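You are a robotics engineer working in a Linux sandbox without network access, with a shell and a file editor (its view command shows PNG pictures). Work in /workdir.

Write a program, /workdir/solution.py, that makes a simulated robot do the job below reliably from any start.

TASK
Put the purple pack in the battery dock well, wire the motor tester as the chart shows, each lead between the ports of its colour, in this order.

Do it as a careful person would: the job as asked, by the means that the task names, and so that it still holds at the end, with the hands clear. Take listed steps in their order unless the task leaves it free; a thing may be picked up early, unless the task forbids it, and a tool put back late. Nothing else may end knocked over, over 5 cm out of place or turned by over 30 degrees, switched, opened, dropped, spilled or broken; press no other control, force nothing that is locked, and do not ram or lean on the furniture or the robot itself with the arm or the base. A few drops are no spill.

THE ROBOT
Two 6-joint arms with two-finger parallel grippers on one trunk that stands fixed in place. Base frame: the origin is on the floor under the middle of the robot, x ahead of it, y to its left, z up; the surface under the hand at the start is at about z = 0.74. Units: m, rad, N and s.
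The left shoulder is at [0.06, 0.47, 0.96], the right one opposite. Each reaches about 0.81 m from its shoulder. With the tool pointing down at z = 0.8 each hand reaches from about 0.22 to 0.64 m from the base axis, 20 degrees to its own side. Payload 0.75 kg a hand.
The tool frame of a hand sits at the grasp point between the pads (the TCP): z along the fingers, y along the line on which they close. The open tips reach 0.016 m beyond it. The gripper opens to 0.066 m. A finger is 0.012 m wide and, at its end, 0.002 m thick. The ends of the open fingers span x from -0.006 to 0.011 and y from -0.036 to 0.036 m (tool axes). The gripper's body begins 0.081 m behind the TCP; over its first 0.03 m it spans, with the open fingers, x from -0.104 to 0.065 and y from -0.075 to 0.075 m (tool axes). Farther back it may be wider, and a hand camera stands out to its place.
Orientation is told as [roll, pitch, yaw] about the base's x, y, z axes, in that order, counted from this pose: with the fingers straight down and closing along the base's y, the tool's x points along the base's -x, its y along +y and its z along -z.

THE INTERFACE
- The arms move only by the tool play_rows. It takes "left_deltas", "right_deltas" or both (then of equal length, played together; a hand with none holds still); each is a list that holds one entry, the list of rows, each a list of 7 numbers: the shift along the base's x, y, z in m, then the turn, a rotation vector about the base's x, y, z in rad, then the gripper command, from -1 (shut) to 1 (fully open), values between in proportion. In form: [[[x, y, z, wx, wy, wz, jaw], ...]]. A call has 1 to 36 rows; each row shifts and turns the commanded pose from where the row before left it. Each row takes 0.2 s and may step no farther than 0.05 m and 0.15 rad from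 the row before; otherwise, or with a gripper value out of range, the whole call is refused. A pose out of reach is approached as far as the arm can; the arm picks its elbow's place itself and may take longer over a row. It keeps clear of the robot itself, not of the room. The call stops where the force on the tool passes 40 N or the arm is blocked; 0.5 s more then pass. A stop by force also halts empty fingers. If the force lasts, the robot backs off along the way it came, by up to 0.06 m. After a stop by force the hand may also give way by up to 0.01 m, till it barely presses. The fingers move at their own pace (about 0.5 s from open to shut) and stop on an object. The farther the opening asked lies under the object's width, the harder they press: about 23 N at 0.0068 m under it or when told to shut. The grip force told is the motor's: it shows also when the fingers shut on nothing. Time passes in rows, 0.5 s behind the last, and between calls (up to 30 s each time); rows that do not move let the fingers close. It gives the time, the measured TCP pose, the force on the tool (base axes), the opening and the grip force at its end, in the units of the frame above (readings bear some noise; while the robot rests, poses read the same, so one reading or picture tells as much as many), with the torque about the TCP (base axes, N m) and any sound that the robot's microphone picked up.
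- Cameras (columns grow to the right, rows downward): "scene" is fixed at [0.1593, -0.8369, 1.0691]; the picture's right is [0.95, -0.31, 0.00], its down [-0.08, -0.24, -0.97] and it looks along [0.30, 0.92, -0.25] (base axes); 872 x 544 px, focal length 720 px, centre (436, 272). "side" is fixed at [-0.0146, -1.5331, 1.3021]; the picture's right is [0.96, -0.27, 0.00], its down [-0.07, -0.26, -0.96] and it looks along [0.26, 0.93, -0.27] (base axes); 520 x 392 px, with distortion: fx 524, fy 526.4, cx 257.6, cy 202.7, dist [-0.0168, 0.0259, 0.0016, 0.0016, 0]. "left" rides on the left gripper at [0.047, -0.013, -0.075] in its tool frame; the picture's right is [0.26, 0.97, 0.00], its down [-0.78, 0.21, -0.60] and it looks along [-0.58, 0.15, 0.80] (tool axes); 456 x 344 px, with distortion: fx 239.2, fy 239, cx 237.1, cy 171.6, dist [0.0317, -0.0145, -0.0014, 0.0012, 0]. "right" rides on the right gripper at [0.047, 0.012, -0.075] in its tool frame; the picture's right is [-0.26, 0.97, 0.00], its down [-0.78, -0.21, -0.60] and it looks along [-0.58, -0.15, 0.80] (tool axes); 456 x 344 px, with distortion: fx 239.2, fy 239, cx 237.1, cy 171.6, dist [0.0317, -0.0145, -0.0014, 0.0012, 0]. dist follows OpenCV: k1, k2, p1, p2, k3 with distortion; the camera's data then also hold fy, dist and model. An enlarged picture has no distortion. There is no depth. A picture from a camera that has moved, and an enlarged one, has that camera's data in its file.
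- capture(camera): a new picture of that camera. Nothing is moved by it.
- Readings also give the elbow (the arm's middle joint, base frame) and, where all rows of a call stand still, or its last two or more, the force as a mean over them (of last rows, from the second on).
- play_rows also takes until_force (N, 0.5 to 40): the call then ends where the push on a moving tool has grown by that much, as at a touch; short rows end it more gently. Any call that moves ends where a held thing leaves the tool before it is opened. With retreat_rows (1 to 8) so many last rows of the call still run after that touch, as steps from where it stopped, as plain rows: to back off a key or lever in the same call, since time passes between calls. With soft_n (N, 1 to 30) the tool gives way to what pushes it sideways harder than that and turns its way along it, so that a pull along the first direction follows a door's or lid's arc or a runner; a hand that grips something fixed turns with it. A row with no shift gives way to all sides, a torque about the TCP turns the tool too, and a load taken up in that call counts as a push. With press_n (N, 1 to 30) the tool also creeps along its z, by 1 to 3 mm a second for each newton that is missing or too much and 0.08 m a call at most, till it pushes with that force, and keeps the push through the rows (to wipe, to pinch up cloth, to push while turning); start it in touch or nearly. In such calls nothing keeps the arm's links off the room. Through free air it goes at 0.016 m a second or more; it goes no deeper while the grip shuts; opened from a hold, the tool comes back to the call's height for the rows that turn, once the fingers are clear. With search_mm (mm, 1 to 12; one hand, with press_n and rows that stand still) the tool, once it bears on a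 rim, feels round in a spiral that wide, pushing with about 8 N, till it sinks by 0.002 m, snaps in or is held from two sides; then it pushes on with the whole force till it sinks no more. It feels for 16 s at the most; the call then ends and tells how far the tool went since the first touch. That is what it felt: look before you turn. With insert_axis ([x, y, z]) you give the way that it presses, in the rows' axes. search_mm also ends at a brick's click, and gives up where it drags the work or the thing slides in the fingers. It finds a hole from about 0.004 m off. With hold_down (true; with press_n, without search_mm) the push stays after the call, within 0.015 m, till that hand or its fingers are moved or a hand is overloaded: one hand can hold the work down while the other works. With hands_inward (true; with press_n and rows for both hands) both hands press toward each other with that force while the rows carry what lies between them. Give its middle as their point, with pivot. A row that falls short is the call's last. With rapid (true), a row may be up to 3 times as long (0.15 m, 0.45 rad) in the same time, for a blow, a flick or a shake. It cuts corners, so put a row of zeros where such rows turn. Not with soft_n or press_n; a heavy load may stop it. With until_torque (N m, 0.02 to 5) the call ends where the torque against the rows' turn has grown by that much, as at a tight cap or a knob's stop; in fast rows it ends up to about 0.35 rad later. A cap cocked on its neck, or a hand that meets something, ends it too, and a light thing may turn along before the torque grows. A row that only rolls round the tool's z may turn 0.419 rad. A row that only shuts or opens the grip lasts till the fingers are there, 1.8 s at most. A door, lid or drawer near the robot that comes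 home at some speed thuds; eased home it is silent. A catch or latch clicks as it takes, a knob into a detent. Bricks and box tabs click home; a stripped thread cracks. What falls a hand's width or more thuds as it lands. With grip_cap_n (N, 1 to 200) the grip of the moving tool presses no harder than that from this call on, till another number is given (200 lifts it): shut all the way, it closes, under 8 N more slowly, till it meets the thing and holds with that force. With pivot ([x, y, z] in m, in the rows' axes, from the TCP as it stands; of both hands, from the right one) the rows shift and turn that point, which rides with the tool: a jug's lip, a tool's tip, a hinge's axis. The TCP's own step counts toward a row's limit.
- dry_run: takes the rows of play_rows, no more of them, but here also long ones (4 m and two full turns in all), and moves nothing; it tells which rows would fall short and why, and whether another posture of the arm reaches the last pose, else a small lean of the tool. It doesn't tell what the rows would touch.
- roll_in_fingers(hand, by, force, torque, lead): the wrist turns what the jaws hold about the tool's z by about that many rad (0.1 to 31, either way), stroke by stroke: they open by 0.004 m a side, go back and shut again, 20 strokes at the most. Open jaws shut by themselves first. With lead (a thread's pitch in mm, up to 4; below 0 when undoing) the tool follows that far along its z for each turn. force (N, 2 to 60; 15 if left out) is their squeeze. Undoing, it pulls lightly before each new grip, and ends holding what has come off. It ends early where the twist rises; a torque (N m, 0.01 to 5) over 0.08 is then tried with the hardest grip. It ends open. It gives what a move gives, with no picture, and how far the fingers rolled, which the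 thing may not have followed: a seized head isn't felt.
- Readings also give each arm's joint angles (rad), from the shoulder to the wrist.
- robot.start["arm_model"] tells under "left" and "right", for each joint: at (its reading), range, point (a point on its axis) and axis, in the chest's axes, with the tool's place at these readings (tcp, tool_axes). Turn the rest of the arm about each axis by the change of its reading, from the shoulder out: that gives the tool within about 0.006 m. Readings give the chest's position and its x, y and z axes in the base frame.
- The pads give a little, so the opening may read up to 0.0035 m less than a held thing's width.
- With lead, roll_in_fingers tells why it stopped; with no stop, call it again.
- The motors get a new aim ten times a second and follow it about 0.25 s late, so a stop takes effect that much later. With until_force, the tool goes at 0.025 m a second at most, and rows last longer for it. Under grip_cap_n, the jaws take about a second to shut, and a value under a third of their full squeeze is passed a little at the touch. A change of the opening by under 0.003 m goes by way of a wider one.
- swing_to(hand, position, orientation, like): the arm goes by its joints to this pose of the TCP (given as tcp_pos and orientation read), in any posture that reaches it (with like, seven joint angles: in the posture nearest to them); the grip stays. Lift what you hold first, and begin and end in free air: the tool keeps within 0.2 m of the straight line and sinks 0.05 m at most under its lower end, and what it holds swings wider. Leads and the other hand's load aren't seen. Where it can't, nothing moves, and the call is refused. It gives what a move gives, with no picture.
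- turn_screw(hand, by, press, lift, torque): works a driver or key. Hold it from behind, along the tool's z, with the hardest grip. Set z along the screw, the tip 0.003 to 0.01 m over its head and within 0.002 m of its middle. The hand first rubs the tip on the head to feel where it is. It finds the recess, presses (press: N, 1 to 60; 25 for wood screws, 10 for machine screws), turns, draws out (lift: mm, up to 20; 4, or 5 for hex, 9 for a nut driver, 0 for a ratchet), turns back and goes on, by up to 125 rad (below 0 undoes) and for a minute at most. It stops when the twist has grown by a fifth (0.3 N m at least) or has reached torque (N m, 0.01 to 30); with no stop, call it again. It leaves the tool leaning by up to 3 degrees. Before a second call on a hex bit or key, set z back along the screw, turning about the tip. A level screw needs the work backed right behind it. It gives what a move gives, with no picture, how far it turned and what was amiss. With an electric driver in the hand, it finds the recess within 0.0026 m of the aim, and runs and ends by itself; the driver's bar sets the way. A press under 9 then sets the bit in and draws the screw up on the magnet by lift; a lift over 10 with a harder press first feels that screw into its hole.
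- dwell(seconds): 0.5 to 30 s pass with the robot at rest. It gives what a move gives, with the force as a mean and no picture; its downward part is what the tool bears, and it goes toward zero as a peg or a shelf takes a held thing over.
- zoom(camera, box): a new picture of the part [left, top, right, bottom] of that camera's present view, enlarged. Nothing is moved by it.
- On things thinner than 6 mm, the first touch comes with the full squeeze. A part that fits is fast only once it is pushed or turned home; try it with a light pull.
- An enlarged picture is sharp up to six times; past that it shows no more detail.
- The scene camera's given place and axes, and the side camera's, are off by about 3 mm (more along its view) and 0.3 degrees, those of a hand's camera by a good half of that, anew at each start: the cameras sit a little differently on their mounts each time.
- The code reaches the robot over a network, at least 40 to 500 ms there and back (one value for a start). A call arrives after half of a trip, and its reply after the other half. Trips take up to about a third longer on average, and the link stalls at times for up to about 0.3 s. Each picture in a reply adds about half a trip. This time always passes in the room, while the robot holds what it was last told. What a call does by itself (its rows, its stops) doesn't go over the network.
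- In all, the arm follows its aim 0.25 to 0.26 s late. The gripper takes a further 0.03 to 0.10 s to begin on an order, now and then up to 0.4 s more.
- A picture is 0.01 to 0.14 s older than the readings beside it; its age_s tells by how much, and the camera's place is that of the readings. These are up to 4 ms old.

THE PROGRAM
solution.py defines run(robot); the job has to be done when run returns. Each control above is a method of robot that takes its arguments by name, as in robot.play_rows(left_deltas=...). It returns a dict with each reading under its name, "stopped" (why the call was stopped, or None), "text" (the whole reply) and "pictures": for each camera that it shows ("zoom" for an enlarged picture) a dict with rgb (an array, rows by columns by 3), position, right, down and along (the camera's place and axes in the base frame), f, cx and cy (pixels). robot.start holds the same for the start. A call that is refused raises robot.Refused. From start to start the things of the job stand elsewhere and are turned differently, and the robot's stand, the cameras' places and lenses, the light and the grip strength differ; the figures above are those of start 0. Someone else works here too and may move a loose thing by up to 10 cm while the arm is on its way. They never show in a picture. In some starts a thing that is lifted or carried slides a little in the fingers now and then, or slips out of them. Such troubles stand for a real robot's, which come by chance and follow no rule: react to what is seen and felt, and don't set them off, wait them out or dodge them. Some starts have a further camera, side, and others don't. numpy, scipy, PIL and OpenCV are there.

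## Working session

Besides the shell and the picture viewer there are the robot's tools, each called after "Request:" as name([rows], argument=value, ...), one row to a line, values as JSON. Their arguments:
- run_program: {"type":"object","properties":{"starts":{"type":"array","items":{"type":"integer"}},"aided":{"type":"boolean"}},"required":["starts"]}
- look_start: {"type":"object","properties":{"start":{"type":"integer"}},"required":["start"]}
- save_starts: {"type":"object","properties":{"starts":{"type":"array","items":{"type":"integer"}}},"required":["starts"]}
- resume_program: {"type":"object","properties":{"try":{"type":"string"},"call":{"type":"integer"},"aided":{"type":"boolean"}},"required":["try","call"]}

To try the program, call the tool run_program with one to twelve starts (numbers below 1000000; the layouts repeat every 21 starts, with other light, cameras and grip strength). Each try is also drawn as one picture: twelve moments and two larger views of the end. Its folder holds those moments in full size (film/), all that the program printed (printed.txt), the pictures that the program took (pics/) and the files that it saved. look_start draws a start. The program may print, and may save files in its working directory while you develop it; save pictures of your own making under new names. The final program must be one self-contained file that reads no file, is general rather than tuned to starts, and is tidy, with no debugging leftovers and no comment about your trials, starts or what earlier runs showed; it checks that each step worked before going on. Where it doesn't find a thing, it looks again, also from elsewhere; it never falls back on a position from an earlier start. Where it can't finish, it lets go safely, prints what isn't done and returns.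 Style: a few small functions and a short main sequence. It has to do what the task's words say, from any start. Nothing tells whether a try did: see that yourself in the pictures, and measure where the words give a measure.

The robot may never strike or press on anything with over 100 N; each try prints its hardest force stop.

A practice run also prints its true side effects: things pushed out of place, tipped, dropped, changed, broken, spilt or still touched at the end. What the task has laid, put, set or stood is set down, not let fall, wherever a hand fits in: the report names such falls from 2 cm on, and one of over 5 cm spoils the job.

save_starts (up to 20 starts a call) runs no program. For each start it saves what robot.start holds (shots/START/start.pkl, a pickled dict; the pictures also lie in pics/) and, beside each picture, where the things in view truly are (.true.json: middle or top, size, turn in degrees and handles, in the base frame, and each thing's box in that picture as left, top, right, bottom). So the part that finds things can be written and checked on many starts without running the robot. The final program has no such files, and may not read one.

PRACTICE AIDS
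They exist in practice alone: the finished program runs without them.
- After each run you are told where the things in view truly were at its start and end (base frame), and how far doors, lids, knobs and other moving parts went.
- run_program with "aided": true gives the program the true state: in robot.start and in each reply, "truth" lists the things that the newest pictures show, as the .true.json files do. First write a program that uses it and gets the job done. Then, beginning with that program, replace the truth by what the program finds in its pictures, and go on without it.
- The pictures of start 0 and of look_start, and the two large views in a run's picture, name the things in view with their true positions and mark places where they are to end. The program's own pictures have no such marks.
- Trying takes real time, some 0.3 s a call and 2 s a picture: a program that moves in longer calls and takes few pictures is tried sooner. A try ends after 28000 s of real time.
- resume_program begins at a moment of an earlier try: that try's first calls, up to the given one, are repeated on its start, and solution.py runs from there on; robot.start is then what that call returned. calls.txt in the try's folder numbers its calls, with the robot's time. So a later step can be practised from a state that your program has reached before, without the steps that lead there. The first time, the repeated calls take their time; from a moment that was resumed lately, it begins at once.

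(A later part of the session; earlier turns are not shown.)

View /workdir/v/a.png

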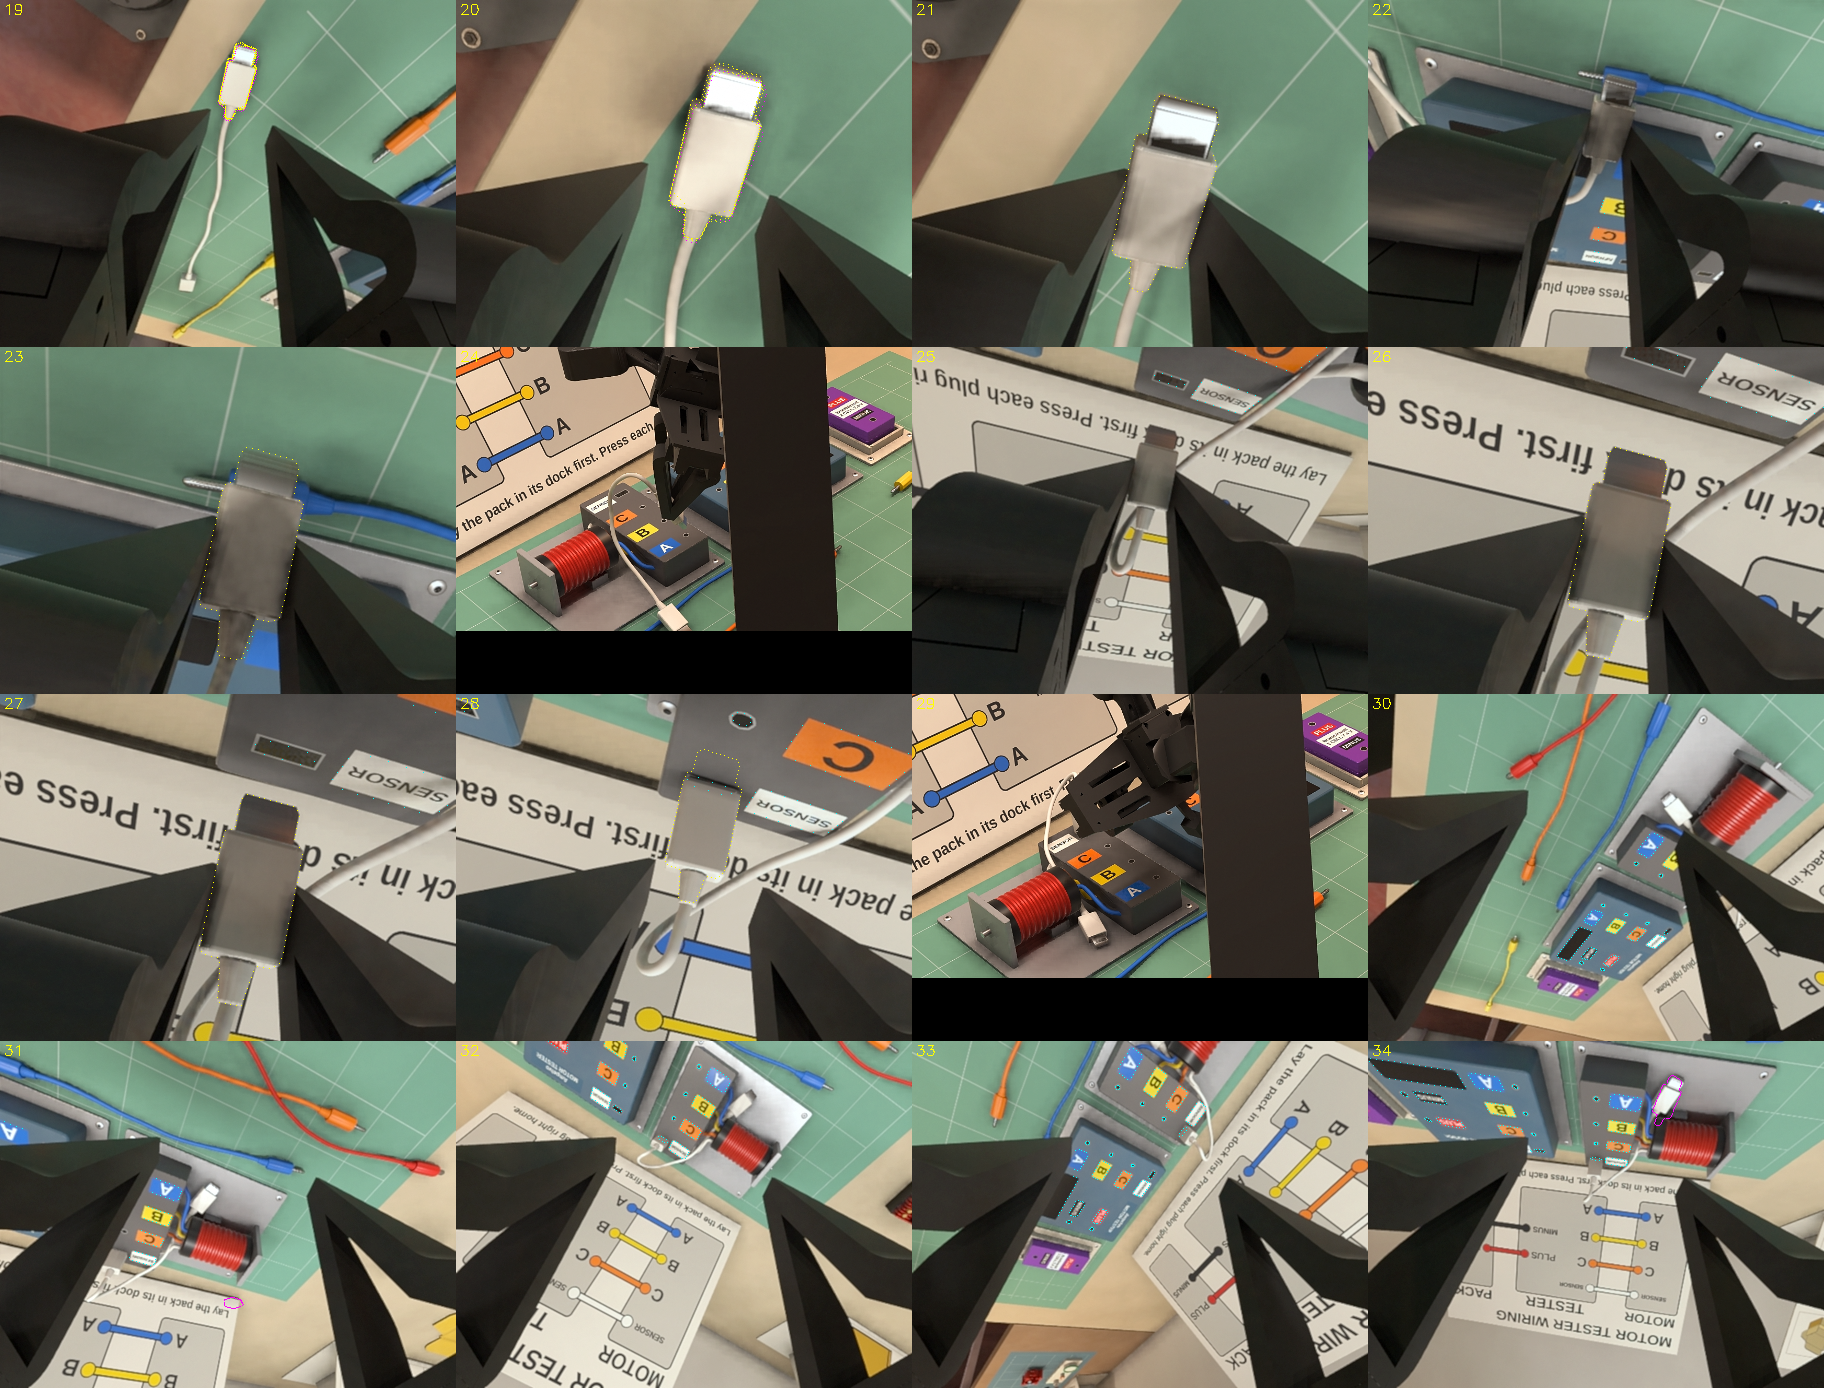

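```bash
cd /workdir/src; for r in 1 2; do sed -n '/PLUG orange tester/,$p' ../runs/018_start$r/log.txt | grep "scene pic\|look\|found\|plan\|chosen\|held\|fit" | cut -c1-170 | head -22; done; grep "scene pic" ../runs/018_start1/log.txt ../runs/018_start2/log.txt
```

```text
254 t=443     look left pic 89 294 corr [-0.1 -0.2 0.0] at [-153.4 365.8 151.5] -75/0/0 gap 66.4
256 t=447     look left pic 90 187 corr [-0.2 -0.3 -0.1] at [-164.5 349.4 127.6] 10/0/0 gap 66.4
256 t=447   found [-77.1 364.3 15.4] az166 dip14 s0.60 err [1.1 2.4 -2.4] 34d | [105.3 344.5 7.8] az165 dip-11 s0.35
256 t=447   grasp plan left 1.2 [-77.1 364.3 15.4] -14/4/0 slant 80
256 t=447   grasp plan right inf False
256 t=447   grasp plan left inf False
256 t=447   grasp plan right inf False
256 t=447  chosen left [-77.1 364.3 15.4]
256 t=447   grasp plan left 1.2 [-77.1 364.3 15.4] -14/4/0 slant 80
258 t=449     look left pic 91 72 corr [-0.2 0.1 0.3] at [-80.4 364.1 71.8] -14/5/0 gap 21.2
258 t=449   found [-75.8 365.1 13.0] az164 dip22 s0.62 err [2.4 3.2 -4.8] 30d
258 t=449   fit [-76.1 364.5 16.1] az165 dip23 s0.61 err [2.1 2.6 -1.6] 30d
258 t=449   grasp plan left 1.2 [-76.1 364.5 16.1] -15/3/0 slant 70
260 t=451     look left pic 92 16 corr [-0.0 0.3 0.0] at [-76.3 365.0 37.7] -15/3/0 gap 21.2
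260 t=451   found [-76.4 365.1 15.0] az165 dip16 s0.62 err [1.8 3.2 -2.8] 31d
260 t=451   fit [-76.8 364.4 17.4] az165 dip20 s0.55 err [1.5 2.4 -0.4] 31d
260 t=451   grasp plan left 1.4 [-76.8 364.4 17.4] -15/0/0 slant 70
266 t=458     look left pic 93 21 corr [0.0 -0.1 -0.2] at [-76.5 364.5 51.7] -15/1/0 gap 10.5
266 t=458   held [3.6 0.5 9.7] slant 68 yaw 0.1 s0.46 tip err [-6.8 -10.0 0.2] true slant 63
266 t=458   plan_pivot 0.0 [-75.4 295.0 29.0] 0/5/0
268 t=461     look left pic 94 58 corr [0.2 -0.6 0.7] at [-77.1 293.5 54.3] 0/6/0 gap 10.5
280 t=471     look left pic 95 31 corr [-0.2 0.3 -0.5] at [-96.9 294.5 62.0] 0/5/0 gap 10.0
250 t=474     look left pic 89 223 corr [-0.0 0.1 0.1] at [-154.6 365.5 150.0] -75/0/0 gap 65.8
252 t=478     look left pic 90 173 corr [-0.1 -0.1 -0.1] at [-162.6 348.6 129.5] 10/0/0 gap 65.8
252 t=478   found [-79.9 364.4 12.6] az163 dip28 s0.60 err [2.4 3.0 -2.5] 43d | [110.5 340.2 4.2] az155 dip-0 s0.32
252 t=478   grasp plan left 0.7 [-79.9 364.4 12.6] -17/-10/0 slant 52
252 t=478   grasp plan right inf False
252 t=478   grasp plan left inf False
252 t=478   grasp plan right inf False
252 t=478  chosen left [-79.9 364.4 12.6]
252 t=478   grasp plan left 0.7 [-79.9 364.4 12.6] -17/-10/0 slant 52
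254 t=480     look left pic 91 94 corr [-0.2 0.6 -0.4] at [-71.8 363.4 65.9] -17/-10/0 gap 22.2
254 t=480   found [-80.3 364.4 13.0] az164 dip29 s0.62 err [2.0 3.0 -2.0] 43d
254 t=480   fit [-80.6 364.0 14.5] az164 dip29 s0.58 err [1.7 2.6 -0.6] 43d
254 t=480   grasp plan left 0.4 [-80.6 364.0 14.5] -16/-9/0 slant 52
256 t=483     look left pic 92 21 corr [0.1 -0.0 -0.1] at [-76.8 363.0 35.5] -16/-9/0 gap 22.2
256 t=483   found [-82.6 364.7 15.6] az167 dip-3 s0.62 err [-0.3 3.3 0.6] 59d
256 t=483   fit [-81.1 363.9 15.8] az167 dip3 s0.41 err [1.2 2.5 0.8] 56d
256 t=483   grasp plan left 1.5 [-81.1 363.9 15.8] -13/-7/0 slant 80
263 t=491     look left pic 93 28 corr [0.1 0.0 -0.0] at [-83.5 365.3 49.1] -13/-8/0 gap 10.6
263 t=491   held [1.3 -0.1 12.4] slant 58 yaw -1.2 s0.40 tip err [-11.0 -13.9 -1.3] true slant 44
263 t=491   plan_pivot 0.0 [-75.4 295.0 29.0] 0/5/0
265 t=494     look left pic 94 66 corr [-0.1 -0.2 0.3] at [-79.8 295.2 52.0] 0/5/0 gap 10.6
280 t=510     look left pic 95 35 corr [0.1 -0.1 0.2] at [-98.0 294.8 63.2] 0/5/0 gap 10.4
../runs/018_start1/log.txt:85 t=127     scene pic 24
../runs/018_start1/log.txt:107 t=145     scene pic 29
../runs/018_start1/log.txt:227 t=417     scene pic 83
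../runs/018_start1/log.txt:252 t=437     scene pic 88
../runs/018_start1/log.txt:303 t=490     scene pic 100
../runs/018_start2/log.txt:82 t=147     scene pic 24
../runs/018_start2/log.txt:105 t=170     scene pic 29
../runs/018_start2/log.txt:225 t=446     scene pic 83
../runs/018_start2/log.txt:248 t=467     scene pic 88
../runs/018_start2/log.txt:305 t=534     scene pic 100
```

```bash
cd /workdir/src; python3 see.py 018_2 83,88-96,99,100 4
```

```text
(no output)
```

View /workdir/v/a.png

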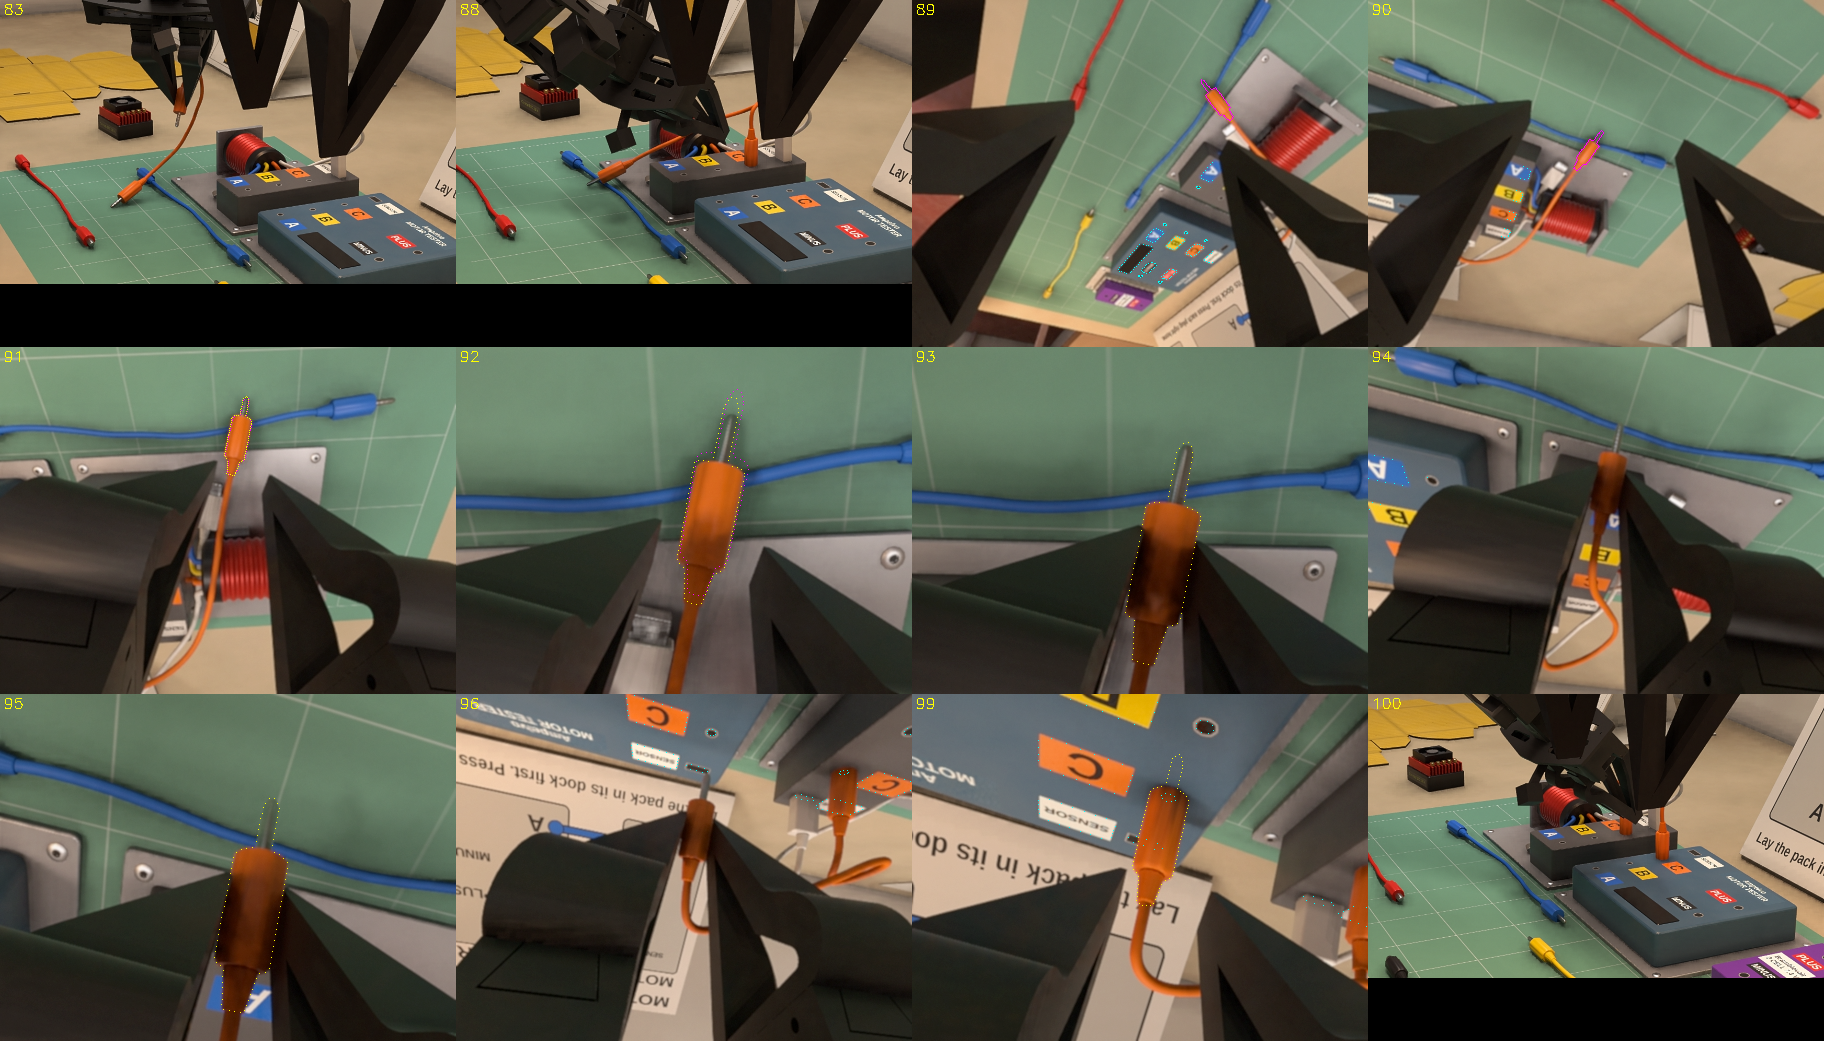

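```bash
cd /workdir/src; cat t_plan.py tools.py; ls ../shots | tr '\n' ' '; time python3 t_plan.py | cut -c1-200
```

```text
from tools import *
import time
def fake(n):
    s=pickle.load(open('/workdir/shots/%d/start.pkl'%n,'rb')); T=[]
    for f in glob.glob('/workdir/shots/%d/pics/*.true.json'%n):
        t=json.load(open(f)); T+=[x for x in (t if isinstance(t,list) else t['things']) if x['name']+str(x.get('centre')) not in [y['name']+str(y.get('centre')) for y in T]]
    class R: start=s
    o=origin_of(T); return Bench([Arm(R,h,o) for h in('left','right')]),T,o
def hl(R):
    e=Rotation.from_matrix(R@FINGERS_DOWN).as_euler('xyz',degrees=True); return '%d/%d/%d'%(round(e[2]),round(-e[1]),round(e[0]))
if __name__=='__main__':
  for n in range(20):
    b,T,o=fake(n); pk=[t for t in T if 'pack' in t['name']][0]; pose=(np.r_[(pk['centre']-o)[:2],0],rot_z(np.radians(pk['yaw']+90))); b.depth=max(.1,pose[0][0]+.055)
    t0=time.time(); c,g,way,goal=plan_pack(b,b.arms[1],pose); s='%2d %s pack %d: %.1f %s'%(n,o[:2].round(2),(pk['yaw']+270)%360-180,c,g and (hl(g[1])+' %d'%(g[0][0]*1e3)))
    if goal is not DOCKED: c,g,_,g2=plan_pack(b,b.arms[1],goal); s+=' via %d: %.1f %s %d %s'%(np.degrees(rotvec(goal[1])[2]),c,hl(g[1]),g[0][0]*1e3,g2 is DOCKED)
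    s+=' %.1fs |'%(time.time()-t0); b.note_docked(*DOCKED)
    for col,ports in b.leads.items():
        s+=' '+col[0]+':'
        for a in b.arms:
            cs=[plan_insertion(b,a,p) for p in ports]
            if min(cs).cost<99: s+=a.name[0].upper()+','.join('%.1f(%s)'%(x.cost,hl(x.R).split('/')[0]) if x.cost<99 else '-' for x in cs)
        for p in ports: p.filled=True
    print(s)
import sys, glob, os, pickle, json
sys.path[:0] = ['/workdir', '/workdir/src']
os.system('cd /workdir/src; cat [a-h]_*.py > lib.py')
from lib import *
import lib
from mont import mont
np.set_printoptions(precision=4, suppress=True, linewidth=190, legacy='1.25')
def r1(v): return (np.asarray(v) * 1e3).round(1)
def rundir(d): return d if os.path.isdir(d) else glob.glob('/workdir/runs/%s' % d.replace('_', '_start'))[0]
def records(d):
    f = open(rundir(d) + '/rec.pkl', 'rb'); out = []
    while True:
        try: out.append(pickle.load(f))
        except Exception: return out
def picfiles(d): return [f for f in sorted(glob.glob(rundir(d) + '/pics/*.png'), key=lambda f: int(os.path.basename(f).split('_')[0])) if '/000_' not in f]
def mkview(s, files):
    v = View.__new__(View); v.__dict__.update(s); v.rgb = cv2.imread(files[s['pic'] - 1])[:, :, ::-1].copy()
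    v.smooth = cv2.GaussianBlur(v.rgb.astype(np.float32), (0, 0), 0.8); v.log = np.log(v.smooth + 25); v.free = cv2.imdecode(s['mask'], 0).astype(np.float32) / 255; return v
def views(d):
    files = picfiles(d); out = {}
    for r in records(d):
        if r['kind'] == 'view': v = mkview(r['view'], files); v.truth = r['truth']; v.n = r['n']; out[v.pic] = v
    return out
def origin_of(truth):
    o = np.array([t for t in truth if 'dock' in t['name']][0]['top']); o[2] = .74; return o
def true_plugs(truth, c):
    o = origin_of(truth); out = []
    for t in truth:
        if t['name'] == c + ' plug':
            y, k = np.radians([t['yaw'], t['tilt']]); d = np.array([-np.sin(y) * np.sin(k), np.cos(y) * np.sin(k), -np.cos(k)])
            out.append((np.array(t['centre']) - o + d * (.019 - t['size'][2] / 2), d))
    return out
def show(v, label='', gamma=1, mask=False):
    im = (255 * (v.rgb[:, :, ::-1] / 255.)**gamma).astype(np.uint8).copy()
    if mask: cv2.drawContours(im, cv2.findContours(np.uint8(v.free < .5), cv2.RETR_LIST, cv2.CHAIN_APPROX_NONE)[0], -1, (255, 0, 255), 1)
    cv2.putText(im, '%s %s' % (getattr(v, 'pic', ''), label), (3, 14), 0, .5, (0, 255, 255), 1); return im
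def draw(im, v, plug, col=(0, 255, 255), k=1):
    for u in v.pixel(outline(v, plug)[0]): cv2.circle(im, tuple(int(round(x)) for x in (u + .5) * k - .5), 0 if k < 2 else 1, col, -1)
0 1 10 11 12 13 14 15 16 17 18 19 2 3 4 5 6 7 8 9 Traceback (most recent call last):
  File "/workdir/src/t_plan.py", line 13, in <module>
    b,T,o=fake(n); pk=[t for t in T if 'pack' in t['name']][0]; pose=(np.r_[(pk['centre']-o)[:2],0],rot_z(np.radians(pk['yaw']+90))); b.depth=max(.1,pose[0][0]+.055)
          ~~~~^^^
  File "/workdir/src/t_plan.py", line 8, in fake
    o=origin_of(T); return Bench([Arm(R,h,o) for h in('left','right')]),T,o
                                  ~~~^^^^^^^
  File "/workdir/src/lib.py", line 706, in __init__
    self.take_command()
    ~~~~~~~~~~~~~~~~~^^
  File "/workdir/src/lib.py", line 714, in take_command
    self.read(self.robot.swing_to(hand=self.name, position=p.tolist(), orientation=angles.tolist(),
              ^^^^^^^^^^^^^^^^^^^
AttributeError: type object 'R' has no attribute 'swing_to'

real	0m1.433s
user	0m1.197s
sys	0m0.161s
```

```bash
cd /workdir/src; sed -i 's/    class R: start=s/    class R: start=s; swing_to=lambda **k: s/' t_plan.py; time python3 t_plan.py | cut -c1-220
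```

```text
 0 [ 0.54 -0.15] pack -118: 0.7 0/0/0 0 0.4s | w:L0.0(0),0.0(0) o:L0.0(0),0.0(0)R-,0.3(30) y:L0.0(0),0.0(0)R-,0.1(20) b:L0.0(0),0.0(0)R1.5(40),0.0(10) r:L2.8(-20),-R0.0(0),0.0(0) b:L0.3(-20),-R0.0(0),0.0(0)
 1 [ 0.54 -0.1 ] pack 18: 0.5 0/16/0 0 0.3s | w:L0.0(0),0.0(0) o:L0.0(0),0.0(0) y:L0.0(0),0.0(0)R-,1.3(50) b:L0.0(0),0.0(0)R-,0.5(30) r:L0.0(-10),-R0.0(0),0.0(0) b:L0.0(0),0.5(-30)R0.0(0),0.0(0)
 2 [ 0.54 -0.1 ] pack -77: 0.6 180/-8/0 0 0.2s | w:L0.0(0),0.0(0) o:L0.0(0),0.0(0) y:L0.0(0),0.0(0)R-,1.3(50) b:L0.0(0),0.0(0)R-,0.5(30) r:L0.0(-10),-R0.0(0),0.0(0) b:L0.0(0),0.5(-30)R0.0(0),0.0(0)
 3 [ 0.49 -0.1 ] pack 133: 0.7 0/0/0 0 0.3s | w:L0.0(0),0.0(0) o:L0.0(0),0.0(0)R-,0.6(40) y:L0.0(0),0.0(0)R-,0.2(30) b:L0.0(0),0.0(0)R-,0.1(20) r:L0.0(0),0.8(-40)R0.0(0),0.0(0) b:L0.0(0),0.1(-20)R0.0(0),0.0(0)
 4 [ 0.49 -0.15] pack -32: 0.4 0/0/0 0 0.3s | w:L0.0(0),0.0(0) o:L0.0(0),0.0(0)R3.7(50),0.1(20) y:L0.0(0),0.0(0)R0.8(40),0.0(10) b:L0.0(0),0.0(0)R0.3(30),0.0(0) r:L0.2(-10),-R0.0(0),0.0(0) b:L0.0(-10),1.0(-50)R0.0(0),0.0
 5 [ 0.49 -0.1 ] pack -18: 0.3 180/0/0 0 0.3s | w:L0.0(0),0.0(0) o:L0.0(0),0.0(0)R-,0.6(40) y:L0.0(0),0.0(0)R-,0.2(30) b:L0.0(0),0.0(0)R-,0.1(20) r:L0.0(0),0.8(-40)R0.0(0),0.0(0) b:L0.0(0),0.1(-20)R0.0(0),0.0(0)
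 6 [ 0.49 -0.1 ] pack -133: 0.7 180/0/0 0 0.3s | w:L0.0(0),0.0(0) o:L0.0(0),0.0(0)R-,0.6(40) y:L0.0(0),0.0(0)R-,0.2(30) b:L0.0(0),0.0(0)R-,0.1(20) r:L0.0(0),0.8(-40)R0.0(0),0.0(0) b:L0.0(0),0.1(-20)R0.0(0),0.0(0)
 7 [ 0.54 -0.05] pack 140: 2.9 0/0/0 0 via 40: 0.7 0/24/0 0 True 3.1s | w:L0.2(0),0.0(0) o:L0.0(10),0.0(0) y:L0.0(0),0.0(0) b:L0.0(0),0.0(0) r:L0.0(0),0.6(-30)R0.1(20),0.0(0) b:L0.0(0),0.0(-10)R0.0(10),0.0(0)
 8 [ 0.54 -0.  ] pack 105: 2.3 0/32/0 -12 0.3s | w:L0.5(0),0.1(0) o:L0.0(10),0.0(10) y:L0.0(10),0.0(0) b:L0.0(0),0.0(0) r:L0.0(0),0.0(-10)R2.3(50),0.0(10) b:L0.0(0),0.0(0)R0.4(30),0.0(0)
 9 [ 0.49 -0.15] pack -47: 0.4 180/0/0 0 0.3s | w:L0.0(0),0.0(0) o:L0.0(0),0.0(0)R3.7(50),0.1(20) y:L0.0(0),0.0(0)R0.8(40),0.0(10) b:L0.0(0),0.0(0)R0.3(30),0.0(0) r:L0.2(-10),-R0.0(0),0.0(0) b:L0.0(-10),1.0(-50)R0.0(0),0
10 [ 0.49 -0.15] pack -133: 0.7 180/0/0 0 0.4s | w:L0.0(0),0.0(0) o:L0.0(0),0.0(0)R3.7(50),0.1(20) y:L0.0(0),0.0(0)R0.8(40),0.0(10) b:L0.0(0),0.0(0)R0.3(30),0.0(0) r:L0.2(-10),-R0.0(0),0.0(0) b:L0.0(-10),1.0(-50)R0.0(0),
11 [ 0.49 -0.15] pack -165: 0.8 180/8/0 0 0.3s | w:L0.0(0),0.0(0) o:L0.0(0),0.0(0)R3.7(50),0.1(20) y:L0.0(0),0.0(0)R0.8(40),0.0(10) b:L0.0(0),0.0(0)R0.3(30),0.0(0) r:L0.2(-10),-R0.0(0),0.0(0) b:L0.0(-10),1.0(-50)R0.0(0),
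12 [ 0.54 -0.1 ] pack -145: 1.3 180/8/0 0 via -40: 0.5 180/-8/0 0 True 3.5s | w:L0.0(0),0.0(0) o:L0.0(0),0.0(0) y:L0.0(0),0.0(0)R-,1.3(50) b:L0.0(0),0.0(0)R-,0.5(30) r:L0.0(-10),-R0.0(0),0.0(0) b:L0.0(0),0.5(-30)R0.0(0),
13 [ 0.49 -0.15] pack 37: 0.4 0/8/0 0 0.3s | w:L0.0(0),0.0(0) o:L0.0(0),0.0(0)R3.7(50),0.1(20) y:L0.0(0),0.0(0)R0.8(40),0.0(10) b:L0.0(0),0.0(0)R0.3(30),0.0(0) r:L0.2(-10),-R0.0(0),0.0(0) b:L0.0(-10),1.0(-50)R0.0(0),0.0(
14 [ 0.49 -0.  ] pack 102: 1.0 0/24/0 0 0.3s | w:L0.1(0),0.0(0) o:L0.0(0),0.0(0) y:L0.0(10),0.0(0) b:L0.0(10),0.0(0) r:L0.0(0),0.0(0)R0.2(30),0.0(0) b:L0.0(0),0.0(0)R0.1(20),0.0(0)
15 [ 0.49 -0.15] pack 28: 0.4 0/0/0 0 0.3s | w:L0.0(0),0.0(0) o:L0.0(0),0.0(0)R3.7(50),0.1(20) y:L0.0(0),0.0(0)R0.8(40),0.0(10) b:L0.0(0),0.0(0)R0.3(30),0.0(0) r:L0.2(-10),-R0.0(0),0.0(0) b:L0.0(-10),1.0(-50)R0.0(0),0.0(
16 [ 0.54 -0.15] pack 13: 0.4 0/0/0 0 0.3s | w:L0.0(0),0.0(0) o:L0.0(0),0.0(0)R-,0.3(30) y:L0.0(0),0.0(0)R-,0.1(20) b:L0.0(0),0.0(0)R1.5(40),0.0(10) r:L2.8(-20),-R0.0(0),0.0(0) b:L0.3(-20),-R0.0(0),0.0(0)
17 [ 0.49 -0.2 ] pack 0: 0.3 0/0/0 0 0.2s | w:L0.0(0),0.0(0)R-,0.0(0) o:L0.0(0),0.0(0)R0.2(20),0.0(0) y:L0.0(0),0.0(0)R0.1(20),0.0(0) b:L0.0(0),0.0(0)R0.0(10),0.0(0) r:R0.0(0),0.0(0) b:L1.0(-20),-R0.0(0),0.0(0)
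18 [ 0.49 -0.05] pack -133: 0.7 180/-8/0 0 0.4s | w:L0.0(0),0.0(0) o:L0.0(0),0.0(0) y:L0.0(0),0.0(0) b:L0.0(0),0.0(0)R-,1.0(50) r:L0.0(0),0.1(-20)R0.0(10),0.0(0) b:L0.0(0),0.0(0)R0.0(0),0.0(0)
19 [ 0.54 -0.1 ] pack -10: 0.4 0/16/0 0 0.3s | w:L0.0(0),0.0(0) o:L0.0(0),0.0(0) y:L0.0(0),0.0(0)R-,1.3(50) b:L0.0(0),0.0(0)R-,0.5(30) r:L0.0(-10),-R0.0(0),0.0(0) b:L0.0(0),0.5(-30)R0.0(0),0.0(0)
real	0m19.852s
user	0m18.784s
sys	0m0.214s
```

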